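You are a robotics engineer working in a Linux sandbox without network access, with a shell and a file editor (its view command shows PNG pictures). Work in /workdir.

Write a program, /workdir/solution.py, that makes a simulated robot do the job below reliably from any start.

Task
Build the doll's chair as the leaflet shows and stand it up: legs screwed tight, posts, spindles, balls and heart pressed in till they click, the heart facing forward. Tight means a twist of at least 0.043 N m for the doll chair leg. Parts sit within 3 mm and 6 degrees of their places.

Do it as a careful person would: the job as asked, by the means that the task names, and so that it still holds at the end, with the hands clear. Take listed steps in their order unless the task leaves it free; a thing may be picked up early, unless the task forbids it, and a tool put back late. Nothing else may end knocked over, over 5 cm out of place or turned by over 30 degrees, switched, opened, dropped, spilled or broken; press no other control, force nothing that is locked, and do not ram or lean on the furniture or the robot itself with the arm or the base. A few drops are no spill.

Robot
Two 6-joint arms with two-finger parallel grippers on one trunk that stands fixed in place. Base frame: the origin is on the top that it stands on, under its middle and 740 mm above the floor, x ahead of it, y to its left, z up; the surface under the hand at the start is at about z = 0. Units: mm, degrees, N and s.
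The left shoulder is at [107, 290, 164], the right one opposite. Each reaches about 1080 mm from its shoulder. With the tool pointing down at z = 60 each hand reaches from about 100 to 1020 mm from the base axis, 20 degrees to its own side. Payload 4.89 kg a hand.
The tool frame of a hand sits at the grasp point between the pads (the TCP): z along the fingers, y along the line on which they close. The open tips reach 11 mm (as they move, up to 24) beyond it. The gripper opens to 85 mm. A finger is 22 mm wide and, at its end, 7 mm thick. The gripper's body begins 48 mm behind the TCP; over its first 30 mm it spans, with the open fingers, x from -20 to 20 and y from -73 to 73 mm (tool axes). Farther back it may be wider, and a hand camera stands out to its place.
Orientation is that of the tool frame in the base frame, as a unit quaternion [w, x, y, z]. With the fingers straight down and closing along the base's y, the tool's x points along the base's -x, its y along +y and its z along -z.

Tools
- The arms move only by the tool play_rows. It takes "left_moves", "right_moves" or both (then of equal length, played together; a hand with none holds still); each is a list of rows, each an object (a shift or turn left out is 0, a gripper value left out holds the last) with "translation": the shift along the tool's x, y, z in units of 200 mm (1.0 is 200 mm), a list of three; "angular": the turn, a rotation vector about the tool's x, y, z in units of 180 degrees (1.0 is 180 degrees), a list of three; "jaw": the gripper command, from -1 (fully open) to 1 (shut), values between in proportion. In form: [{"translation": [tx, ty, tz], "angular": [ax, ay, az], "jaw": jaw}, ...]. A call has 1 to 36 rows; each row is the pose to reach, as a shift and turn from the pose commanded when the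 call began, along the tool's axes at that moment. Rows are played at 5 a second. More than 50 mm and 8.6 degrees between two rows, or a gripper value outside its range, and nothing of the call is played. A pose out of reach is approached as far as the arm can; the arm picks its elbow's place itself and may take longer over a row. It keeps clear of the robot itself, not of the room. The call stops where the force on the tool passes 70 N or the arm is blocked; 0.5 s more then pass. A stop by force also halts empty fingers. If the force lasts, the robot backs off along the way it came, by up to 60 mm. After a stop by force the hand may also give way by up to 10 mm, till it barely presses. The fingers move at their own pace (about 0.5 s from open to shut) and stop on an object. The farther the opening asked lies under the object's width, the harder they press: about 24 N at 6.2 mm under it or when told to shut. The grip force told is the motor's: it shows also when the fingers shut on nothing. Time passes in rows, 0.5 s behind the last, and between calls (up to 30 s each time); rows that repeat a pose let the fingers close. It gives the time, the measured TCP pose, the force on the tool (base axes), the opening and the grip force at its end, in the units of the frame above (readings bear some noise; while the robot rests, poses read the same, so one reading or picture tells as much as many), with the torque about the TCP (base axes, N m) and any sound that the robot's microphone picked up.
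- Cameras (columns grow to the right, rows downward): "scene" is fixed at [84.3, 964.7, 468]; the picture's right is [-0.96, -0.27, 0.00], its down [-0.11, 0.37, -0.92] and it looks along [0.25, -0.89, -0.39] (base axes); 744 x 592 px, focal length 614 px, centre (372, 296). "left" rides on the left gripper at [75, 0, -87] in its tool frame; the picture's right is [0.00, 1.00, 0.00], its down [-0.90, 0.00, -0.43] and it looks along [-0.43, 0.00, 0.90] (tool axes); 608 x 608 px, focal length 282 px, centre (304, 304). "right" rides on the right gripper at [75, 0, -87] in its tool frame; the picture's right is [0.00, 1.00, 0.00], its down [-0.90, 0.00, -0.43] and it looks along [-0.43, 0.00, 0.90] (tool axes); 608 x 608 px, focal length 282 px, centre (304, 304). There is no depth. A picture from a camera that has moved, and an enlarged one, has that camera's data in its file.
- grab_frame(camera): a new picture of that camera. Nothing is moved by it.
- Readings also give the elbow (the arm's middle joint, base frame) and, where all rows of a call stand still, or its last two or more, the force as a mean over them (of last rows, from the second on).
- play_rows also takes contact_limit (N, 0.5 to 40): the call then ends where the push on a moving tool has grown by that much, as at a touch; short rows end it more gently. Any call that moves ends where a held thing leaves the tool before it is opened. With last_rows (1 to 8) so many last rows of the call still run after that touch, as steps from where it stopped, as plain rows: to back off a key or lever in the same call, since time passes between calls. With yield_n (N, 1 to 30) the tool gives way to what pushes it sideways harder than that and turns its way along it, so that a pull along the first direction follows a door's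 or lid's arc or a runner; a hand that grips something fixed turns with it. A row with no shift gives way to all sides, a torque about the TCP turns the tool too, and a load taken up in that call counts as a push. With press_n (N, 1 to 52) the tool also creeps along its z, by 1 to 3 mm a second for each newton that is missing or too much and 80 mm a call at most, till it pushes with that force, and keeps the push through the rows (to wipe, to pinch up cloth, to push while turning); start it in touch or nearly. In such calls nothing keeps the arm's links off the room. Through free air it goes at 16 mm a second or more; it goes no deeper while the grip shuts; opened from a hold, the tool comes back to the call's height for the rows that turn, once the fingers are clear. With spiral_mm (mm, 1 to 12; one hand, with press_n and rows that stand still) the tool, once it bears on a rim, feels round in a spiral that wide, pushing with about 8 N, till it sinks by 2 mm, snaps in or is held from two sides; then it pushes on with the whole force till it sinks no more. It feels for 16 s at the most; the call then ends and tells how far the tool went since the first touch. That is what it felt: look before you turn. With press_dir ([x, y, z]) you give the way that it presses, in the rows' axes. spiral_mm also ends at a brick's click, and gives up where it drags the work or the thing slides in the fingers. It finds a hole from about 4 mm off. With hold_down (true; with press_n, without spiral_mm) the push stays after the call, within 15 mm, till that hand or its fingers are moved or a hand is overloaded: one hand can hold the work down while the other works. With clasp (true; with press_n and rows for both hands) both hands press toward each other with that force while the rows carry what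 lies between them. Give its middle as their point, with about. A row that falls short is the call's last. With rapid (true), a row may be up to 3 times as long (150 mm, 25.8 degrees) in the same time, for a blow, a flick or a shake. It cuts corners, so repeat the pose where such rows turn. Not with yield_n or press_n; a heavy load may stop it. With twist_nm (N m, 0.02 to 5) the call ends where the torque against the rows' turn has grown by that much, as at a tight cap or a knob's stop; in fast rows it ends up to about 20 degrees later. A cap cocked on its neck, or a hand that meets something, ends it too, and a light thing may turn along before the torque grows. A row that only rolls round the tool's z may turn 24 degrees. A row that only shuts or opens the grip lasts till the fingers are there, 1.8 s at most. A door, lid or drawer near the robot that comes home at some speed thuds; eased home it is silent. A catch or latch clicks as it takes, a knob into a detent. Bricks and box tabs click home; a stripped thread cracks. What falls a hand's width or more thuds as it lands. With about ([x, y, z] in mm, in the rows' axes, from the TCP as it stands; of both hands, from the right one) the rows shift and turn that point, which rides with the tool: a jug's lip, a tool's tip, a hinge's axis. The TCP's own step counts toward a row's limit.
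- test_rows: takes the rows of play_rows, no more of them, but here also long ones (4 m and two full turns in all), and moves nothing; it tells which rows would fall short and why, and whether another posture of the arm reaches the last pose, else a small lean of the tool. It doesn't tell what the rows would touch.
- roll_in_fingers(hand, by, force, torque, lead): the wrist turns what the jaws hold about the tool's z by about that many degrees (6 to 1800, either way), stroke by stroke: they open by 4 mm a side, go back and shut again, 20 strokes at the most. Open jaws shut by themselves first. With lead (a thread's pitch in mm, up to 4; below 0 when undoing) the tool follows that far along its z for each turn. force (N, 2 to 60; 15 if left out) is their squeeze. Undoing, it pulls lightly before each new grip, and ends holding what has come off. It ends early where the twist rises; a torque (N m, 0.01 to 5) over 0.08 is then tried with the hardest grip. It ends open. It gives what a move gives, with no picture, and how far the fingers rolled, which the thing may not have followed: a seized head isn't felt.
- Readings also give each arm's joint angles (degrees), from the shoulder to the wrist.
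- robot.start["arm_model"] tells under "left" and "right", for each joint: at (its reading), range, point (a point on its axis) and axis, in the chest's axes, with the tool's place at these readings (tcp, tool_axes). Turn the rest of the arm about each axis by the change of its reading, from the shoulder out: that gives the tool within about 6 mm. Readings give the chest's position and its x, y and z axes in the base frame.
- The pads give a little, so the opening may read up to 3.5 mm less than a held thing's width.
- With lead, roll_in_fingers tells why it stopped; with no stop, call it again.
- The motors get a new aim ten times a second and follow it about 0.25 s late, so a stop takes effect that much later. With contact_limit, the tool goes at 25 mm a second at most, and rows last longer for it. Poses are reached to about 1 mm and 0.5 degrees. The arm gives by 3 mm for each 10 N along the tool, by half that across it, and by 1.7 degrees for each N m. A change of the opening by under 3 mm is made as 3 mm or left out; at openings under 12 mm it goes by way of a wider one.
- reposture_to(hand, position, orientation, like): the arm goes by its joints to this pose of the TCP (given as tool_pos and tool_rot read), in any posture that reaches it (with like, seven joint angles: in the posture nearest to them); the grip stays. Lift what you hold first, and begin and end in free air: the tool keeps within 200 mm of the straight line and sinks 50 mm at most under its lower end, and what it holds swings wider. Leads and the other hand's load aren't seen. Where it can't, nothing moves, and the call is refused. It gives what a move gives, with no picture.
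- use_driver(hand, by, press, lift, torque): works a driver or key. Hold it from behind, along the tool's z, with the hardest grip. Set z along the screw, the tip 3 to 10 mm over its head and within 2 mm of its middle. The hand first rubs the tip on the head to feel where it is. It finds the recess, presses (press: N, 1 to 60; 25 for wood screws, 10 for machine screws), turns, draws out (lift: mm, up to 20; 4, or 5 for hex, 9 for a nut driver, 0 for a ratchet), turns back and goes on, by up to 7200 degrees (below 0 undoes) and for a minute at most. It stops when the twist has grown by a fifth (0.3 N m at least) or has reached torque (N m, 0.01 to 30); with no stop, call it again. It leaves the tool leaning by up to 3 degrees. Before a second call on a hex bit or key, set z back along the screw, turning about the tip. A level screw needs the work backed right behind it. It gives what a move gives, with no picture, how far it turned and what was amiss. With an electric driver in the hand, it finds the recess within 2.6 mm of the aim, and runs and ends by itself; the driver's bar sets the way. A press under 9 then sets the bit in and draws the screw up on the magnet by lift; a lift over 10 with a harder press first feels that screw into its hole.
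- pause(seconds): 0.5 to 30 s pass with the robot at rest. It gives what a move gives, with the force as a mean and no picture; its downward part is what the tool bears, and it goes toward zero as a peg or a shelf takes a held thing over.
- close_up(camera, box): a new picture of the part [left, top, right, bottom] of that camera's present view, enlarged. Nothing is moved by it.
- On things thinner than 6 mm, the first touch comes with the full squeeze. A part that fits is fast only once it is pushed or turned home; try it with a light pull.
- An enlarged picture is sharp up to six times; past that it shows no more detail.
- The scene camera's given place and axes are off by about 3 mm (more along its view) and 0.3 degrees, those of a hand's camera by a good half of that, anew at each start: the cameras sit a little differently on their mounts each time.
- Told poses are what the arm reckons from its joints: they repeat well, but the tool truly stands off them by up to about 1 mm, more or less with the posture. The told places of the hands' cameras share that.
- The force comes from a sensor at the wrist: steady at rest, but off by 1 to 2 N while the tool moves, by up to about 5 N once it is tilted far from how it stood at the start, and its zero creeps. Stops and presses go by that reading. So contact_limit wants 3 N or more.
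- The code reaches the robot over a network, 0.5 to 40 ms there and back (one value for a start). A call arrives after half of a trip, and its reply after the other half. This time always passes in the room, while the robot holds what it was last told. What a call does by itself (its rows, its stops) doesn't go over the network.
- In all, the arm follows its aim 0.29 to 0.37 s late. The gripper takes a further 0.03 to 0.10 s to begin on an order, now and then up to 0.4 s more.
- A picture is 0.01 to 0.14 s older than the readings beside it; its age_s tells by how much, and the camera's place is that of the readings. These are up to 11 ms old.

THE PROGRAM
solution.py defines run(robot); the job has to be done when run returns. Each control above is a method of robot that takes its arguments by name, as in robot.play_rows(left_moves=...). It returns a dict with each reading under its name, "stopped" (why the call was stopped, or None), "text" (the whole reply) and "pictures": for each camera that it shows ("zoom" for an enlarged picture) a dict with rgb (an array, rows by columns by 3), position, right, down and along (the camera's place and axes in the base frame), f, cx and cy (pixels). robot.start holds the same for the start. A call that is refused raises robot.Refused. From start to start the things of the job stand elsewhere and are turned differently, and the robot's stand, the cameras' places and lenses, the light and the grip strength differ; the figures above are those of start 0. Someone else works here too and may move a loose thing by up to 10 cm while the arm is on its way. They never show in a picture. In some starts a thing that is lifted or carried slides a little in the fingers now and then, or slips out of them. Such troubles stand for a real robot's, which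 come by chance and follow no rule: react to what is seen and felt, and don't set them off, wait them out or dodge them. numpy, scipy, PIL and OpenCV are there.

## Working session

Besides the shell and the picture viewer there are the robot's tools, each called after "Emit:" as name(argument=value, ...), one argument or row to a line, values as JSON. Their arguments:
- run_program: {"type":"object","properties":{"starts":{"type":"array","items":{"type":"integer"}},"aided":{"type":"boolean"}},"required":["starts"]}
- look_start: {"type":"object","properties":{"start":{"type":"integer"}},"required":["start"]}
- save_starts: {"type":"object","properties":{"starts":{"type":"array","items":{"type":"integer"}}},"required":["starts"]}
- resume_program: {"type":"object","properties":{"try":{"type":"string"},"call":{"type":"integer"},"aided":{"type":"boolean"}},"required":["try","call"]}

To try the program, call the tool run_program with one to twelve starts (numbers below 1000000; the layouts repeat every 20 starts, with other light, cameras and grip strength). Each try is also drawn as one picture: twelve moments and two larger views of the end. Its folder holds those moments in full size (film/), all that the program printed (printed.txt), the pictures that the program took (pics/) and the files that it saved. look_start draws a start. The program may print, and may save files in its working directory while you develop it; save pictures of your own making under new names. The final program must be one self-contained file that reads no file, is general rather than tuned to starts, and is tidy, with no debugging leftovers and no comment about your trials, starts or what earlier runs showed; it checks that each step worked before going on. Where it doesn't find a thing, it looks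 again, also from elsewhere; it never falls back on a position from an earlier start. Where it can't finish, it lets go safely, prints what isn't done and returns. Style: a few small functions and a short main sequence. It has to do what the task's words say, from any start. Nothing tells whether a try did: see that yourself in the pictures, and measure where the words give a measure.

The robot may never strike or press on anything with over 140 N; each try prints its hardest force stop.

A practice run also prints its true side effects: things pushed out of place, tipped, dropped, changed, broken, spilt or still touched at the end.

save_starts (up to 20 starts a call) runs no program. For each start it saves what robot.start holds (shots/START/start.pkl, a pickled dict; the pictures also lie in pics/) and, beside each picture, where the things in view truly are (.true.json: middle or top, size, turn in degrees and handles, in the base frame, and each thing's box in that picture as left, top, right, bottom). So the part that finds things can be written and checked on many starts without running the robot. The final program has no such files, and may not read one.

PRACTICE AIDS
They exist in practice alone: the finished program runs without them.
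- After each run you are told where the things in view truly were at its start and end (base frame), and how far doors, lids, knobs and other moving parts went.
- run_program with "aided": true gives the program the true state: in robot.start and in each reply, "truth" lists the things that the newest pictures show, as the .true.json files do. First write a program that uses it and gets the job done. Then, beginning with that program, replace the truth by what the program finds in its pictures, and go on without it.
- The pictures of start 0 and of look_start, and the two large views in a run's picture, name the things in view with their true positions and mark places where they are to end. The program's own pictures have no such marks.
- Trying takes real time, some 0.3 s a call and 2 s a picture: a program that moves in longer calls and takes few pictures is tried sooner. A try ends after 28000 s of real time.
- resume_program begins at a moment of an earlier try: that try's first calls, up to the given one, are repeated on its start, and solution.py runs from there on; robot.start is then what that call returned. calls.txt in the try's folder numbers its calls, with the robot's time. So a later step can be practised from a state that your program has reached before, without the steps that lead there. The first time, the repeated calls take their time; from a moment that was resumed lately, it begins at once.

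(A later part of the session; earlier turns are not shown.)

```bash
cd /workdir && cat src/a* src/b* src/c*
```

```text
"""Builds the doll's chair: legs, turning it over, posts, spindles, top rail, balls and heart.

Lengths are in mm and angles in degrees. A pose is a 4 x 4 matrix in the base frame.
"""
from contextlib import suppress
from copy import copy
from dataclasses import dataclass, field
from functools import cache
from itertools import accumulate, product, takewhile

import cv2
import numpy as np
from numpy.linalg import inv, norm
from scipy.ndimage import maximum_filter
from scipy.optimize import least_squares
from scipy.spatial.distance import cdist
from scipy.spatial.transform import Rotation


class Trouble(Exception):
    """A step did not work."""


class Missing(Trouble):
    """A part was looked for from all sides in vain."""


# ---------------------------------------------------------------- geometry

X, Y, Z = np.eye(3)
DOWN, OVER = np.diag([-1.0, 1, -1, 1]), np.diag([1.0, -1, -1, 1])


def pose(place=(0, 0, 0), axes=np.eye(3)):
    result = np.eye(4)
    result[:3, :3], result[:3, 3] = axes, place
    return result


def turn(axis, degrees=1.0):
    return pose(axes=cv2.Rodrigues(np.radians(degrees) * np.asarray(axis, float))[0])


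def flat(place, yaw=0.0):
    return pose(place) @ turn(Z, yaw)


def origin(frame):
    return frame[..., :3, 3]


def apply(frame, points):
    return np.asarray(points, float) @ frame[:3, :3].T + origin(frame)


def rotvec(frame):
    return Rotation.from_matrix(frame[:3, :3]).as_rotvec(degrees=True)


def heading(vector):
    return np.degrees(np.arctan2(vector[1], vector[0]))


def tilt_of(frame):
    return np.degrees(np.arccos(np.clip(frame[2, 2], -1, 1)))


def wrap(angle, period=360):
    return (angle + period / 2) % period - period / 2


def unit(vectors):
    return vectors / np.maximum(norm(vectors, axis=-1, keepdims=True), 1e-9)


def at(point, height):
    return np.array([point[0], point[1], height], float)


def lattice(xs, ys, zs=(0.0,)):
    return np.stack(np.meshgrid(xs, ys, zs, indexing="ij"), -1).reshape(-1, 3).astype(float)


def span(reach, step):
    return step * np.arange(-int(reach / step), int(reach / step) + 1)


def capsule(start, end, radius):
    """Rows of x, y, z, radius: spheres that fill a capsule."""
    count = int(np.ceil(norm(np.subtract(end, start)) / (0.7 * radius))) + 1
    return np.linspace([*start, radius], [*end, radius], count)


def carried(frame, spheres):
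    return np.c_[apply(frame, spheres[:, :3]), spheres[:, 3]]


def lowest(spheres):
    return np.min(spheres[:, 2] - spheres[:, 3])


def gap(some, others):
    """The least distance between two sets of spheres; infinite if they are far apart."""
    low, high = (some[:, :3] - some[:, 3:]).min(0) - 40, (some[:, :3] + some[:, 3:]).max(0) + 40
    others = others[np.all((others[:, :3] + others[:, 3:] > low) & (others[:, :3] - others[:, 3:] < high), axis=1)]
    return (cdist(some[:, :3], others[:, :3]) - some[:, 3:] - others[:, 3]).min(initial=np.inf)


# ---------------------------------------------------------------- the arm's shape

UPPER_ARM, FOREARM, SIDEWAYS, WRIST, HAND = 425, 392, 134, 100, 242
FINGERTIP = 23
JOINTS = [  # offset from the joint before, axis, and the capsules of the link that it turns
    ((0, 0, 0), Z, [((0, 0, -95), (0, 0, 20), 64)]),
    ((0, 138, 0), Y, [((0, -80, 0), (0, 5, 0), 84)] + [((0, y, 0), (0, y, UPPER_ARM), 61) for y in (-20, 20)]),
    ((0, -131, UPPER_ARM), Y, [((0, y, 0), (0, y, FOREARM - 10), 60) for y in (-20, 20)]),
    ((0, 0, FOREARM), -Y, [((0, 60, 0), (0, 120, 0), 50)]),
    ((0, 127, 0), -X, [((-15, 0, 0), (105, 0, 0), 50)]),
    ((WRIST, 0, 0), Y, [((0, -20, 0), (0, 145, 0), 42)]),
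]
LINKS = [np.vstack([capsule(*shape) for shape in shapes]) for _, _, shapes in JOINTS]
TOOL = pose((0, HAND, 0), np.c_[-X, Z, Y])


@cache
def hand_spheres(opening):
    """The camera and the fingers, in the tool frame."""
    shapes = [capsule((30, 0, -108), (60, 0, -108), 18), [(82, 0, -99, 33)]]
    for side in (-1, 1):
        pad = side * (opening / 2 + 4)
        shapes.append(capsule((0, side * 50, -66), (0, pad + side * 14, -32), 21))
        shapes += [capsule((x, pad, -14), (x, pad, FINGERTIP - 5), 5) for x in (-7, 0, 7)]
    return np.vstack(shapes)


class Chain:
    """Kinematics of one arm; the left one is the mirror image of the right one."""

    TURNING = [0, 1, 3, 4, 5, 6]

    def __init__(self, model, chest):
        self.mirror = np.diag([1, np.sign(model["axis"][0][2]), 1, 1])
        self.base = pose(np.add(model["point"][0], chest)) @ self.mirror
        self.low, self.high = np.array(model["range"])[self.TURNING].T

    def frames(self, angles):
        frames = [self.base]
        for (offset, axis, _), angle in zip(JOINTS, angles):
            frames.append(frames[-1] @ pose(offset) @ turn(axis, angle))
        return frames[1:] + [frames[-1] @ TOOL @ self.mirror]

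    def tool(self, angles):
        return self.frames(angles)[-1]

    def solve(self, tool):
        """Joint angles for a tool pose, clear of limits and singular postures, or None."""
        local = inv(self.base) @ tool @ self.mirror
        wrist = apply(local, -HAND * Z)
        if norm(wrist[:2]) < SIDEWAYS + 15:
            return None
        ahead = np.sqrt(wrist[:2] @ wrist[:2] - SIDEWAYS**2)
        pan = wrap(heading(wrist) - heading((ahead, SIDEWAYS)))
        rest = Rotation.from_matrix((turn(Z, -pan) @ local @ DOWN)[:3, :3])
        pitch, lean, roll = rest.as_euler("YXZ", degrees=True)
        reach = np.array([ahead, 0, wrist[2]]) - apply(turn(Y, pitch), WRIST * X)
        cosine = (reach @ reach - UPPER_ARM**2 - FOREARM**2) / (2 * UPPER_ARM * FOREARM)
        if abs(cosine) > 0.975 or abs(lean) > 76:
            return None
        elbow = np.degrees(np.arccos(cosine))
        inner = heading((UPPER_ARM + FOREARM * cosine, FOREARM * np.sqrt(1 - cosine**2)))
        lift = heading(reach[[2, 0]]) - inner
        angles = np.array([pan, lift, elbow, lift + elbow - pitch, 90 - lean, -roll])
        return angles if np.all((angles > self.low + 5) & (angles < self.high - 5)) else None


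# ---------------------------------------------------------------- the kit

TINTS = {  # log(red / green), log(blue / green), and by how much another tint may be nearer
    "white": (0.19, -0.06, 0.2), "pink": (0.62, 0.22, 0.1), "wood": (0.4, -0.38, 0.1),
    "red": (1.6, 0.3, 0.1), "blue": (-0.4, 0.4, 0.1),
}


def lathe(*profile):
    """Points on a turned shape, from pairs of height and radius."""
    angles = np.radians(np.arange(0, 360, 10))
    return np.vstack([np.c_[r * np.cos(angles), r * np.sin(angles), np.full(36, h)] for h, r in profile])


def arc(height, radius):
    """Straight pieces along that side of a ring which faces the camera of the hand that holds it."""
    return tuple(lathe((height, radius))[[i, i + 2]] for i in range(10, 26, 2))


def spheres(points, radius):
    return np.c_[points, np.full(len(points), radius)]


def toppled(height, tilt, axis=Y):
    return pose(height * Z) @ turn(axis, tilt)


@dataclass(eq=False)
class Kind:
    """A sort of thing. Its frame has z upward as it stands, and starts at its lowest point."""

    name: str
    tint: str
    outline: np.ndarray  # points whose hull shows as its outline
    probes: np.ndarray  # points that show its tint
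    bulk: np.ndarray  # spheres that fill it
    slots: tuple = ()  # kinds that stand in it, with their places
    round: bool = False
    fallen: tuple = (pose(),)  # the ways it may lie once it has fallen, the likeliest first
    profile: tuple = ()  # heights and radii that tell its ends apart then
    head: tuple = ()  # outlines by which to take it,
    foot: tuple = ()  # and to tell how it lies in the hand
    grip: float = 0  # height at which the pads take it,
    depth: float = 0  # and how far beyond the TCP
    girth: tuple = (0, 0, 0)  # its size there
    bore: float = 0  # radius of its hole
    peg: float = 0  # how far it sinks to be home,
    entry: float = 3  # and how far freely once it has found its hole
    aside: tuple = ()  # how far beside its hole to hold it so that the hole is in sight,
    spot: tuple = ()  # and to set it on firm ground, if there is none there

    @property
    def long(self):
        return self.grip > 50

    @property
    def small(self):
        return self.length < 50

    @property
    def length(self):
        return np.ptp(self.bulk, axis=0).max() + 2 * self.bulk[0, 3]

    @property
    def middle(self):
        return (self.outline.min(0) + self.outline.max(0)) / 2

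    @property
    def flip(self):
        return pose(self.middle) @ OVER @ pose(-self.middle)

    def sides(self, frame):
        """The straight pieces of its profile, as they show from above on both sides of its axis."""
        pieces, across = zip(self.profile, self.profile[1:]), unit(np.cross(frame[2, :3], Z))
        return [piece @ np.array([Z, side]) for piece, side in product(pieces, (across, -across))]


def rod(name, tint, radius, length, aside):
    stud, collar = radius / 2 + 1, ((10, radius + 1.5), (14, radius + 1.5))
    neck, tip = (130, radius - 0.3), ((130, 0.59 * radius), (length - 4, 0.59 * radius), (length, 0.59 * radius - 1.5))
    return Kind(
        name, tint, lathe((12, radius), neck), lattice([0], [0], (50, 90, 125)),
        capsule(radius * Z, (length - radius) * Z, radius), round=True, fallen=(toppled(radius + 1.5, 90.7),),
        profile=((2, stud), (10, stud), *collar, (18, radius), (123, neck[1]), neck, *tip),
        head=(lathe(*collar), lathe(neck), lathe(*tip)), foot=arc(*collar[0]),
        grip=118, girth=(2 * radius,) * 3, bore=stud + 0.4, peg=10, aside=(0, aside))


def holder(name, length, width, slots=()):
    x, y = length / 2, width / 2
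    return Kind(
        name, "wood", lattice((-x, x), (-y, y), (0, 20)), lattice((9 - x, 9, x - 9), (8 - y, y - 8), [20]),
        spheres(lattice(np.linspace(8 - x, x - 8, 12), np.linspace(8 - y, y - 8, 7), [11]), 10), slots)


LOBES = [apply(pose((x, 0, 30)) @ turn(X, 90), lathe((-4, 8), (4, 8))) for x in (-8, 8)]
HEART_COLLAR = arc(8, 6)[1:-1]  # from steeply above, the lobes hide it
BEAD = lathe((8, 5.8), (13, 8.5), (17, 9), (21, 8.2), (25, 4.8), (26, 1))
RAIL_HOLES = lattice((-63, 63, 0), [0], [28])

LEG = Kind(
    "leg", "wood", lathe((10, 9), (25, 9.5), (48, 9.5), (110, 7)), lattice([0], [0], (50, 80, 105)),
    capsule(9 * Z, 103 * Z, 9), round=True, fallen=(toppled(10.5, 91.8),),
    profile=((1, 3), (10, 3), (10, 9.5), (34.5, 9.5), (40.5, 7), (46.5, 9.5), (110, 7), (110, 0)),
    head=(lathe((110, 7)), lathe((75, 8.4), (110, 7))), foot=arc(10, 9.5),
    grip=94, girth=(16.5,) * 3, bore=5.5, peg=10, aside=(14, 0))
POST = rod("post", "pink", 6, 142, aside=18)
SPINDLE = rod("spindle", "white", 4, 138, aside=37)
RAIL = Kind(
    "top rail", "pink", lattice((-76, 76), (-8, 8), (0, 28)), lattice((-48, -20, 20, 48), [0], [20]),
    spheres(lattice(span(68, 8.5), [0], (9, 20)), 9), fallen=(toppled(8, 90, X), pose()),
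    head=(lattice((-76, 76), (-8, 8), [28]), lathe((28, 4.2)) - 63 * X), foot=(lathe((28, 4.2)) - 63 * X,),
    grip=14, depth=13, girth=(152, 16, 28), peg=12, entry=8, aside=(58, 32), spot=(10, 0))
BALL = Kind(
    "ball", "white", BEAD, lattice((-9, 0, 9), (-9, 0, 9), [17]), spheres([17 * Z], 9), round=True,
    fallen=tuple(toppled(9, tilt) @ pose(-17 * Z) for tilt in (79, 67, 101, 124, 146, 169)),
    profile=((0, 2.5), (1.5, 3.5), (8, 3.5)),
    head=(BEAD,), foot=(BEAD,), grip=17, depth=17, girth=(18,) * 3, bore=4.2, peg=8, aside=(12, 0))
HEART = Kind(
    "heart", "red", np.vstack(LOBES + [lathe((8, 6))]), lattice((-8, 0, 8), [0], [26]),
    spheres(lattice(span(12, 6), [0], (24, 33)), 5), fallen=(toppled(6, 93, X), toppled(2, 64)),
    profile=((0, 1.8), (1.5, 2.8), (8, 2.8)),
    head=(np.vstack(LOBES),), foot=(LOBES[0], lattice([-14.9], (-3.5, 3.5), [25.9])),
    grip=28, depth=12, girth=(32, 8, 38), bore=3.4, peg=8, aside=(20, 0))
HOLDERS = [
    holder("leg holder", 110, 110, [(LEG, place) for place in lattice((-30, 30), (-30, 30), [10])]),
    holder("spindle holder", 170, 90, [(POST, (-45, 25, 10)), (POST, (45, 25, 10)), (SPINDLE, (0, 25, 10))]
           + [(SPINDLE, (x, -25, 10)) for x in (-67.5, -22.5, 22.5, 67.5)]),
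    holder("knob holder", 140, 44),
]

# The seat's frame is in its middle: x along the row of holes, y to the back, z up once it stands.
SEAT_OUTLINE = lattice((-76, 76), (-68, 68), (-9, 9))
LEG_SOCKETS = [pose(place) @ OVER for place in lattice((-55, 55), (30, -48), [1])]
SEAT = Kind(
    "seat", "pink", SEAT_OUTLINE, lattice((-32, 32), (-45, 35)),
    spheres(lattice(span(66, 13), span(58, 14)), 11), girth=(16.5, 16.5, 18),
    fallen=(toppled(76.5, 82), toppled(76.5, -82), toppled(68.6, 82.6, X), toppled(67.7, -73, X)),
    head=(SEAT_OUTLINE,) * 3 + tuple(apply(socket, shape) for socket in LEG_SOCKETS for shape in LEG.head))
UPTURNED, STANDING = pose(9 * Z) @ OVER, pose(109 * Z)
RAIL_PLACE = np.array([0, 55, 129])
PLAN = (  # each part with its frame on the finished chair, in the leaflet's order
    [(LEG, socket) for socket in LEG_SOCKETS]
    + [(POST, pose((x, 55, -1))) for x in (63, -63)]
    + [(SPINDLE, pose((x, 55, -1))) for x in span(42, 21)]
    + [(RAIL, pose(RAIL_PLACE))]
    + [(kind, pose(RAIL_PLACE + hole - 8 * Z)) for kind, hole in zip((BALL, BALL, HEART), RAIL_HOLES)]
)


@dataclass(eq=False)
class Part:
    kind: Kind
    frame: np.ndarray
    fitted: list = field(default_factory=list)  # items of the plan that it bears

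    @property
    def upright(self):
        return self.frame[2, 2] > 0.7

    @property
    def bulk(self):
        return np.vstack([self.kind.bulk] + [carried(socket, kind.bulk) for kind, socket in self.fitted])
```

```bash
cd /workdir && cat src/d* src/e*
```

```text
# ---------------------------------------------------------------- seeing

TABLE = ((60, 660), (-420, 760))  # the x and y within which things are looked for
GROUNDS = (0, 20, 118)  # the tops of the table, the holders and the standing seat


class Picture:
    def __init__(self, shot, correction):
        self.told = pose(shot["position"], np.c_[shot["right"], shot["down"], shot["along"]])
        self.camera = self.told @ correction
        self.focal, self.centre = shot["f"], np.array([shot["cx"], shot["cy"]]) - 0.5
        self.rgb = np.ascontiguousarray(shot["rgb"], np.uint8)
        self.light = np.log(self.rgb.astype(np.float32) + 8)
        smooth = cv2.GaussianBlur(self.light, (0, 0), 1)
        self.chroma, self.level = smooth[..., [0, 2]] - smooth[..., [1]], smooth.mean(-1)
        unlike = {name: norm(self.chroma - tint[:2], axis=-1) for name, tint in TINTS.items()}
        nearest, lit = np.min(list(unlike.values()), 0), smooth.max(-1) > 3.6
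        self.tints = {name: lit & (unlike[name] < nearest + tint[2]) for name, tint in TINTS.items()}
        self.tints["uneven"] = cv2.morphologyEx(self.level, cv2.MORPH_GRADIENT, np.ones((17, 17))) > 0.1
        self.edge_maps = {}

    def project(self, points):
        local = apply(inv(self.camera), points)
        return self.centre + self.focal * local[..., :2] / np.maximum(local[..., 2:], 1)

    def rays(self, pixels):
        return np.c_[(pixels - self.centre) / self.focal, np.ones(len(pixels))] @ self.camera[:3, :3].T

    def on_level(self, pixels, height):
        rays, eye = self.rays(pixels), origin(self.camera)
        return eye + rays * (height - eye[2]) / rays[:, 2:]

    def shows(self, points):
        pixels = self.project(points)
        return np.all((pixels > 3) & (pixels < np.array(self.rgb.shape[1::-1]) - 4), axis=-1)

    def sample(self, image, points):
        pixels = np.rint(self.project(points)).clip(0, np.array(image.shape[1::-1]) - 1).astype(int)
        return image[pixels[..., 1], pixels[..., 0]]

    def tinted(self, tint, points):
        return self.sample(self.tints[tint], points)

    def stands_out(self, points, radius):
        """The share of a ring round each point that differs from it in colour."""
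        ring = self.sample(self.chroma, points + lathe((0, radius))[::4, None])
        return self.shows(points) * (norm(ring - self.sample(self.chroma, points), axis=-1) > 0.17).mean(0)

    def ridge(self, kind, points, along):
        """Whether points seem to lie on a rod that runs some way: in its tint, and set off from the ground."""
        side = unit(np.cross(along, points - origin(self.camera))) * kind.girth[0] / 2
        flanks, red = points + np.multiply.outer([[1.1, 1.6], [-1.1, -1.6]], side), self.light[..., 0]
        ground = self.sample(self.chroma, flanks[:, 1])
        unlike = (norm(self.sample(self.chroma, points) - ground, axis=-1) > 0.17).all(0)
        if kind.tint == "white":  # not the table between two things
            unlike &= norm(ground[0] - ground[1], axis=-1) < 0.17
        else:  # not a shadow
            unlike &= self.sample(red, points) > self.sample(red, flanks[:, 1]).max(0) - 0.35
        lighter = (self.sample(self.level, points) - self.sample(self.level, flanks).min(1) > 0.17).all(0)
        return self.shows(points) & self.tinted(kind.tint, points) & (lighter | unlike)

    def without(self, bulk):
        """This picture with no tints where some spheres are."""
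        result, free = copy(self), np.ones(self.level.shape, np.uint8)
        for sphere in bulk[self.shows(bulk[:, :3])]:
            radius = (sphere[3] + 4) * self.focal / apply(inv(self.camera), sphere[:3])[2]
            cv2.circle(free, self.project(sphere[:3]).astype(int).tolist(), int(radius), 0, -1)
        result.tints = {name: mask & (free > 0) for name, mask in self.tints.items()}
        return result

    def edges(self, blur, faint):
        """Edges as complex numbers of twice their angle, near 1 in size unless their contrast is faint."""
        blur = 2 ** round(np.log2(np.clip(blur, 1, 16)))
        if (blur, faint) not in self.edge_maps:
            down, right = np.gradient(cv2.GaussianBlur(self.light, (0, 0), blur) * blur, axis=(0, 1))
            power = cv2.dilate((right**2 + down**2).sum(-1), np.ones((2 * blur + 1,) * 2)) + faint**2
            self.edge_maps[blur, faint] = np.pad((((right + 1j * down) ** 2).sum(-1) / power)[1:-1, 1:-1], 1)
        return self.edge_maps[blur, faint]

    def rim(self, cloud, count):
        """Points spread along a shape's outline, and the edges to expect at them."""
        pixels = self.project(cloud)
        loop = cv2.convexHull(pixels.astype(np.float32), returnPoints=False).ravel()
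        loop = np.r_[loop, loop[0]]
        sides = np.diff(pixels[loop], axis=0) @ [1, 1j]
        run = np.r_[0, np.cumsum(abs(sides))]
        side, share = np.divmod(np.interp((np.arange(count) + 0.5) * run[-1] / count, run, range(len(run))), 1)
        side = side.astype(int)
        points = cloud[loop[side]] + (cloud[loop[side + 1]] - cloud[loop[side]]) * share[:, None]
        return points, -np.exp(2j * np.angle(sides[side]))

    def match(self, outline, frames, slack, count=48, faint=0.02):
        """How well the outline shows, up to 1, at each of some neighbouring frames."""
        middle = frames[len(frames) // 2]
        points, expected = self.rim(apply(middle, outline), count)
        edges = self.edges(slack * self.focal / norm(points.mean(0) - origin(self.camera)), faint)
        return (self.sample(edges, spread(frames, apply(inv(middle), points))) / expected).real.mean(-1)


def spread(frames, points):
    return points @ frames[:, :3, :3].transpose(0, 2, 1) + origin(frames)[:, None]


def slides(frame, steps, pivot):
    """A frame slid over the table, by rows of two shifts and a turn about one of its points."""
    level = flat(apply(frame, pivot), heading(frame[:, 1]) - 90)
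    motions = np.tile(np.eye(4), (len(steps), 1, 1))
    motions[:, :2, 3] = steps[:, :2]
    motions[:, :3, :3] = Rotation.from_rotvec(steps * Z, degrees=True).as_matrix()
    return level @ motions @ inv(level) @ frame


def refine(picture, outlines, frame, reach):
    """The frame at which the outlines show best, and how well. reach: two shifts and a turn."""
    ranges = [np.linspace(-r, r, 13) if r else [0] for r in reach]
    pivot, fits = np.mean([shape.mean(0) for shape in outlines], 0), []

    def trial(middle, scale):
        frames, slack = slides(middle, scale * lattice(*ranges), pivot), scale * max(reach[:2]) / 10
        return frames, np.mean([picture.match(shape, frames, slack, 72) for shape in outlines], 0)

    starts, rough = trial(frame, 1)
    peaks = np.flatnonzero(rough == maximum_filter(rough.reshape(list(map(len, ranges))), 3).ravel())
    for peak in {len(starts) // 2, *peaks[np.argsort(-rough[peaks])[:4]]}:
        best = starts[peak]
        for scale in (1 / 4, 1 / 16, 1 / 48)[:2 + (max(reach[:2]) > 9)]:
            frames, scores = trial(best, scale)
            best = frames[scores.argmax()]
        fits.append((rough[peak] / 2 + scores.max(), best, scores.max()))
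    return max(fits, key=lambda fit: fit[0])[1:]


def rate(pictures, kind, frames, slack):
    """How well several pictures agree that a thing is at each of some neighbouring frames."""
    probes = spread(frames, kind.probes)
    shown = np.array([picture.shows(probes).all(-1) for picture in pictures])
    weights = shown * np.array([picture.tinted(kind.tint, probes).mean(-1) for picture in pictures])
    likely = weights.sum(0) > 0.55 * shown.sum(0)
    total = np.zeros(len(frames))
    for picture, weight in zip(pictures, weights[:, likely]):
        if weight.any():
            total[likely] += weight * picture.match(kind.outline, frames[likely], slack)
    return total / (shown.sum(0) + 0.5)


def credit(pictures, kind, frame):
    """How well a thing shows near a frame, where each picture may place it a little differently."""
    near = slides(frame, lattice(span(5, 0.7), span(5, 0.7)), 0 * Z)
    seeing = [picture for picture in pictures if picture.shows(apply(frame, kind.probes)).all()]
    slack = np.ptp(kind.outline, axis=0).max() / 80
    return sum(rate([picture], kind, near, slack).max() for picture in seeing) / (len(seeing) + 0.5)


def agreement(pictures, tint, points):
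    """The share of the pictures of some points that show them in a tint."""
    shown = np.array([picture.shows(points) for picture in pictures])
    return (shown & [picture.tinted(tint, points) for picture in pictures]).sum(0) / np.maximum(shown.sum(0), 1)


def scan(pictures, kind, attitude, count, area=TABLE):
    """The likeliest frames for a thing that lies in the given attitude, best first."""
    size = np.ptp(apply(attitude, kind.outline)[:, :2], axis=0).max()
    step, tile = (4, 120) if np.ptp(kind.outline[:, 1]) > 40 else (2, 60)
    middle, tint = kind.probes.mean(0), "white" if attitude is STANDING else kind.tint  # the painted heart
    cells = lattice(*(np.arange(*limits, step) for limits in area), [apply(attitude, middle)[2]])
    cells = cells[agreement(pictures, tint, cells) > 0.3]
    if kind.tint == "white":
        cells = cells[agreement(pictures, "uneven", cells) > 0.6]
    tiles = (cells[:, :2] // tile) @ [1000, 1]
    yaws = [0] if kind.round and attitude[2, 2] > 0.9 else np.arange(0, 180, 150 * step / size)
    found = []
    for number in np.unique(tiles):
        here = cells[tiles == number]
        seeing = [picture for picture in pictures if picture.shows(here).any()]
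        alone = np.max([picture.stands_out(here, 0.7 * size + 10) for picture in seeing], 0).clip(tint == "white")
        for yaw in yaws:
            frames = np.tile(turn(Z, yaw) @ attitude, (len(here), 1, 1))
            frames[:, :3, 3] += here - apply(frames[0], middle)
            ratings = alone * rate(seeing, kind, frames, 0.75 * step)
            found += [(ratings[i], alone[i], frames[i]) for i in np.argsort(-ratings)[:20] if ratings[i] > 0.1]
    best = []
    for _, alone, frame in sorted(found, key=lambda item: -item[0]):
        if len(best) < 7 * count and all(norm(apply(frame - other, middle)) > max(size / 3, 18) for _, other in best):
            best.append((alone * credit(pictures, kind, frame), frame))
    return [frame for _, frame in sorted(best, key=lambda item: -item[0])[:count]]


def strokes(picture, kind):
    """The pixels at both ends of whatever looks like a rod of some kind."""
    size = picture.rgb.shape[0] // 2
    points = picture.on_level(2 * lattice(range(size), range(size))[:, 1::-1], 30)
    mask = np.any([picture.ridge(kind, points, apply(turn(Z, way), X)) for way in range(0, 180, 45)], 0)
    lines = cv2.HoughLinesP(np.uint8(mask.reshape(size, size)), 1, 0.01, 22, minLineLength=25, maxLineGap=10)
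    return [] if lines is None else 2 * lines.reshape(-1, 2, 2)


def stray_rods(shop, pictures, kind, least):
    """Frames for rods that lie or lean anyhow, if so many pictures show them and no earlier one does; best first."""
    def votes(views, ends):
        return sum(view.ridge(kind, np.linspace(*ends, 20), ends[1] - ends[0]).mean(0) ** 2 for view in views)

    grounds, rises, _ = lattice(GROUNDS, span(kind.length, 2)).T
    heights = np.c_[grounds + rises.clip(0), grounds - rises.clip(None, 0)] + kind.fallen[0][2, 3]
    found, frames = [], []
    for picture in pictures:
        for pixels in strokes(picture, kind):
            ends = picture.on_level(pixels, heights[..., None]).swapaxes(0, 1)
            share = norm(ends[1] - ends[0], axis=1) / kind.length
            merits = (votes(pictures, ends) + 0.3 * (rises == 0)) * np.sqrt(share) * (share < 1.06)
            resting = ends.mean(0) + np.sign(rises)[:, None] * (ends[1] - ends[0]) / 2
            merits[np.abs(shop.ground(resting) - grounds) > 5] *= 0.6
            found.append((merits.max(), ends[:, merits.argmax()]))
    for merit, ends in sorted(found, key=lambda item: -item[0]):
        middle, along = ends.mean(0), unit(ends[1] - ends[0]) * (1 if ends[1, 2] > ends[0, 2] else -1)
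        new = all(norm(origin(old) - middle) > 60 for old in frames)
        if merit > least and new and votes(shop.earlier, ends) < 0.5:
            frames.append(flat(middle, heading(along)) @ turn(Y, np.degrees(np.arccos(along[2]))))
    return [frame @ pose(-kind.length / 2 * Z) for frame in frames]


def triangulate(first, second, corners):
    """Where some corners of a picture are in space, by a neighbouring picture; NaN where that is unsure."""
    greys = [cv2.cvtColor(picture.rgb, cv2.COLOR_RGB2GRAY) for picture in (first, second)]
    guess = second.project(first.on_level(corners, 60)).astype(np.float32)
    options = dict(winSize=(13, 13), maxLevel=3, flags=cv2.OPTFLOW_USE_INITIAL_FLOW)
    there = cv2.calcOpticalFlowPyrLK(*greys, corners, guess, **options)[0]
    eye, rays, others = origin(first.camera), first.rays(corners), second.rays(there)
    normals = np.cross(others, np.cross(rays, others))
    points = eye + rays * (normals @ (origin(second.camera) - eye) / (np.sum(normals * rays, 1) + 1e-12))[:, None]
    sound = second.shows(points) & (norm(second.project(points) - there, axis=1) < 2)
    return np.where(sound[:, None], points, np.nan)


def raised_points(first, second, third):
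    """Points above the table on which three neighbouring pictures agree."""
    corners = cv2.goodFeaturesToTrack(cv2.cvtColor(first.rgb, cv2.COLOR_RGB2GRAY), 1000, 0.003, 6)[:, 0]
    points, again = triangulate(first, second, corners), triangulate(first, third, corners)
    points = points[(norm(points - again, axis=1) < 8) & (points[:, 2] > 12) & (points[:, 2] < 300)]
    return points[(cdist(points, points) < 30).sum(1) > 1]


# ---------------------------------------------------------------- moving

PARKED = np.array([65, -42, 92, 50, 90, 0.0])
ELBOW_ROOM = 28  # what the robot keeps between its own parts
MAST = np.vstack([capsule((0, 0, 30), (0, 0, 70), 55), capsule((-8, 0, 105), (-160, 0, 830), 24)])
UNSEEN = np.vstack([capsule((x, -900, z), (x, 900, z), radius)  # the space ahead into which the hands do not look
                    for x, z, radius in ((700, 180, 110), (865, 300, 200), (865, 450, 200), (865, 600, 200))])
NOTHING = np.empty((0, 4))
SLOPES = lathe((0.9, 0.4), (0.6, 0.8), (0, 1))[::3]  # ways out for a hand that cannot go straight up
BACKED = pose(-55 * Z)  # a hand drawn back from its grip


def glide(start, end, step=45, swing=8):
    """Poses along a straight way."""
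    twist, shift = rotvec(inv(start) @ end), origin(end) - origin(start)
    count = int(np.ceil(max(1, norm(shift) / step, norm(twist) / swing)))
    return [pose(shift * share) @ start @ turn(twist, share) for share in np.arange(1, count + 1) / count]


class Arm:
    def __init__(self, shop, name):
        self.shop, self.name = shop, name
        self.chain = Chain(shop.state["arm_model"][name], shop.state["chest position"])
        self.aim = self.tool
        self.correction = np.eye(4)  # of the camera's told place
        self.lens = Picture(shop.robot.grab_frame(camera=name)["pictures"][name], self.correction)
        self.lens.camera = inv(self.tool) @ self.lens.camera
        self.load = self.hold = self.source = None  # the part in hand, its frame in the tool's, where it was taken
        self.tried = []  # poses at which it has reached for parts

    def read(self, key):
        return np.array(self.shop.state[f"{self.name}_{key}"], float)

    @property
    def tool(self):
        return pose(self.read("tool_pos"), Rotation.from_quat(np.roll(self.read("tool_rot"), -1)).as_matrix())

    @property
    def here(self):
        return pose(origin(self.tool), self.aim[:3, :3])

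    @property
    def angles(self):
        return self.read("joint angles")[Chain.TURNING]

    @property
    def opening(self):
        return float(self.read("grip_width"))

    # -- pictures

    def zoom(self, box):
        return Picture(self.shop.robot.close_up(camera=self.name, box=box)["pictures"]["zoom"], self.correction)

    def sees(self, frame, points):
        return self.lens.shows(apply(inv(self.tool) @ frame, points)).all()

    def look(self, points, margin):
        """An enlarged picture of some points and so many mm round them."""
        local, size = apply(inv(self.tool), points), self.lens.rgb.shape[0]
        pixels = self.lens.project(local[:, None] + lattice((-margin, margin), (-margin, margin))).reshape(-1, 2)
        half = int(np.clip(np.ptp(pixels, axis=0).max() / 2 + 4, 50, size // 2))
        column, row = ((pixels.min(0) + pixels.max(0)) / 2).clip(half, size - half).astype(int).tolist()
        return self.zoom([column - half, row - half, column + half, row + half])

    # -- plain moves

    def rows(self, poses, start):
        steps = [inv(start) @ target for target in poses]
        return [{"translation": (origin(s) / 200).tolist(), "angular": (rotvec(s) / 180).tolist()} for s in steps]

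    def play(self, poses, opening=None, **options):
        """Go through the poses; true if a limit among the options ended that early."""
        start = self.here
        for first in range(0, len(poses), 36):
            rows = self.rows(poses[first:first + 36], start)
            if opening is not None:
                rows[0]["jaw"] = 1 - 2 * opening / 85
            reply = self.shop.call("play_rows", **{f"{self.name}_moves": rows}, **options)
            start = self.aim = poses[first:first + 36][-1]
            stopped = reply["stopped"] or ("out of reach" in reply["text"] and "out of reach")
            if stopped:
                rolled = self.aim @ turn(Z, heading((inv(self.aim) @ self.tool)[:, 0]))
                if norm(rotvec(inv(self.aim) @ self.tool)) > 1:
                    self.aim = rolled if norm(rotvec(inv(rolled) @ self.tool)) < 1.5 else self.tool
                break
        self.check_load()
        if stopped and not {"contact_limit", "twist_nm"} & set(options):
            raise Trouble(f"the {self.name} arm was stopped: {stopped}")
        return bool(stopped)

    def move(self, target, step=45, rest=1, **options):
        return self.play(glide(self.here, target, step) + [target] * rest, **options)

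    def shift(self, by, **options):
        return self.move(pose(by) @ self.here, **options)

    def ease(self, target, step=5, rest=2):
        """Go slowly through what should be free air."""
        if self.move(target, step, rest, contact_limit=6):
            raise Trouble(f"the {self.name} hand met something on its way")

    def settle(self, target):
        """Go to a pose as exactly as the arm can."""
        for _ in range(3):
            self.move(target, rest=2)
            if np.abs(origin(target - self.tool)).max() < 0.7:
                break

    def touch(self, depth):
        """Go down gently; true if something was met."""
        return self.shift(-depth * Z, step=2, rest=0, contact_limit=3)

    def press(self, force):
        self.play([self.here] * 4, press_n=force, press_dir=(-self.aim[2, :3]).tolist())

    def roll(self, degrees, step=22, **options):
        shares = np.linspace(0, 1, int(abs(degrees) / step) + 2)[1:]
        return self.play([self.here @ turn(Z, degrees * share) for share in [*shares, 1]], **options)

    # -- holding

    def grasp(self, part, width):
        self.play([self.here], opening=0)
        if abs(self.opening - width) > 4.5:
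            self.play([self.here], opening=width + 16)
            raise Trouble(f"the fingers missed the {part.kind.name}")
        self.load, self.hold, self.source = part, inv(self.tool) @ part.frame, part.frame

    def check_load(self):
        if self.load:
            part, self.load.frame = self.load, self.tool @ self.hold
            if self.opening < 3:
                self.load = None
                raise Trouble(f"the {part.kind.name} slipped out of the fingers")

    def release(self, by=10):
        self.load = None
        self.play([self.here], opening=min(self.opening + by, 85))

    def let_go(self, by=10):
        if self.load:
            self.release(by)
        self.move(self.here @ BACKED, step=20, rest=0)

    # -- moves that keep clear of things

    @property
    def burden(self):
        return carried(self.hold, self.load.bulk) if self.load else NOTHING

    def links(self, angles, opening, load=NOTHING):
        shapes = LINKS + [np.vstack([hand_spheres(round(opening)), load])]
        return [carried(frame, shape) for frame, shape in zip(self.chain.frames(angles), shapes)]

    def bulk(self, angles):
        """The space that the other arm must leave to this one."""
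        return np.vstack(self.links(angles, 50)) + [0, 0, 0, ELBOW_ROOM]

    def room(self, angles, obstacles, opening, load=NOTHING, margin=0):
        """The least clearance of the arm in a posture."""
        if angles is None:
            return -np.inf
        links = self.links(angles, opening, load)
        outer = np.vstack(links[2:])
        own = min(gap(np.vstack(links[3:]), np.vstack(links[:2])), gap(links[6], links[2])) - ELBOW_ROOM
        return min(own, gap(links[1], obstacles), min(gap(outer, obstacles), lowest(outer)) - margin)

    def sweep(self, start, end):
        """Postures between two others, a row apart."""
        tools = [self.chain.tool(angles) for angles in np.linspace(start, end, 9)]
        pace = max(max(norm(origin(b - a)) / 44, norm(rotvec(inv(a) @ b)) / 7.7) for a, b in zip(tools, tools[1:]))
        return list(np.linspace(start, end, int(8 * pace) + 2))

    def route(self, target, opening, margin=18):
        """Postures that lead to a pose: straight out as far as needed, across, and straight in; or none."""
        goal, obstacles, load = self.chain.solve(target), self.shop.obstacles(self), self.burden
        if goal is None:
            return []

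        def room(angles, spare=0):
            return self.room(angles, obstacles, opening, load, spare)

        def exits(angles, give):
            least, tool, best = min(room(angles) - give, 0), self.chain.tool(angles), []
            for way in (Z, -tool[:3, 2], *SLOPES):
                line = (self.chain.solve(pose(distance * way) @ tool) for distance in range(20, 380, 20))
                rungs = [angles, *takewhile(lambda rung: len(best) < 4 and room(rung) > least, line)][::2]
                best = max(best, [rungs[:i + 1] for i, rung in enumerate(rungs) if room(rung, margin) > 0], key=len)
            return best

        ends = product(exits(self.angles, 3) or exits(self.angles, 15), exits(goal, 3))
        ends = sorted(ends, key=lambda pair: sum(map(len, pair)))
        detours = [[]] + [[np.r_[pan, -25, 85, 60, 90, goal[5]]] for pan in (goal[0], self.angles[0], 20)]
        detours.append([np.r_[pan, PARKED[1:5], goal[5]] for pan in (self.angles[0], goal[0])])
        for detour, (up, down) in product(detours, ends):
            corners = [up[-1], *detour, down[-1]]
            across = [angles for pair in zip(corners, corners[1:]) for angles in self.sweep(*pair)]
            if all(room(angles, margin) > 0 for angles in across):
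                return (up + across + down[::-1])[1:]
        return []

    def travel(self, target, opening=None):
        postures = self.route(target, opening or self.opening) or self.route(target, opening or self.opening, 6)
        if not postures:
            raise Trouble(f"the {self.name} arm has no free way to {origin(target).round()}")
        self.play([self.chain.tool(angles) for angles in postures] + [target] * 4, opening)

    @property
    def parked(self):
        return np.abs(self.angles - PARKED)[:5].max() < 3

    def fold(self, pan):
        self.travel(self.chain.tool(np.r_[pan, PARKED[1:5], np.clip(self.angles[5] + 40, -150, 150)]))

    def park(self):
        if not self.parked:
            self.fold(PARKED[0])

    def unfold(self):
        """Bring an arm that reaches backward over its shoulder into the forward posture."""
        frames = self.chain.frames(self.angles)
        if apply(inv(frames[0]), origin(frames[5]))[0] < 70:
            for angles in np.linspace(self.angles, np.r_[self.angles[0], PARKED[1:5], self.angles[5]], 4)[1:]:
                tool = self.chain.tool(angles)
                turned = np.roll(Rotation.from_matrix(tool[:3, :3]).as_quat(), 1)
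                self.shop.call("reposture_to", hand=self.name, position=origin(tool).tolist(),
                               orientation=turned.tolist(), like=np.insert(angles, 2, 0).tolist())
            self.aim = tool


class Shop:
    """The robot and what it knows of the table."""

    def __init__(self, robot):
        self.robot, self.state = robot, robot.start
        self.arms = self.left, self.right = Arm(self, "left"), Arm(self, "right")
        self.seat = Part(SEAT, UPTURNED)
        self.parts = []
        self.begun = None  # a part that is in its hole but not yet home
        self.holders = {}  # where each holder was last seen clearly
        self.clutter = NOTHING
        self.earlier = []  # pictures of the table from before any trouble
        self.clicked = False

    def call(self, control, **arguments):
        self.state = getattr(self.robot, control)(**arguments)
        self.clicked |= any(sound in self.state["text"].partition("heard")[2] for sound in ("snap", "click"))
        return self.state

    @property
    def to_do(self):
        return PLAN[len(self.seat.fitted):]

    @property
    def next(self):
        return self.to_do[0][0] if self.to_do else None

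    def lacks(self, kind):
        needed = [SEAT] + [item[0] for item in self.to_do]
        return needed.count(kind) > sum(part.kind is kind for part in self.parts)

    def other(self, arm):
        return self.right if arm is self.left else self.left

    def use(self, arm):
        """Get the other arm out of this one's way."""
        self.other(arm).park()
        return arm

    @property
    def known(self):
        return np.vstack([MAST] + [carried(part.frame, part.bulk) for part in self.parts])

    @property
    def boards(self):
        return [part for part in self.parts if not part.kind.grip]

    def ground(self, points):
        """The height of what lies under some points: the table, a holder or the seat."""
        heights = np.zeros(len(points))
        for board in self.boards:
            over = np.abs(apply(inv(board.frame), points)) < board.kind.outline.max(0)
            heights[over[:, 0] & over[:, 1]] = apply(board.frame, board.kind.outline)[:, 2].max()
        return heights

    def things(self, *but):
        return np.vstack([MAST, self.clutter] + [carried(p.frame, p.bulk) for p in self.parts if p not in but])

    def obstacles(self, arm, *but, planned=False):
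        """What an arm must keep clear of; when planning ahead, the other one counts as parked."""
        other = self.other(arm)
        return np.vstack([self.things(arm.load, *but), other.bulk(PARKED if planned else other.angles)])
```

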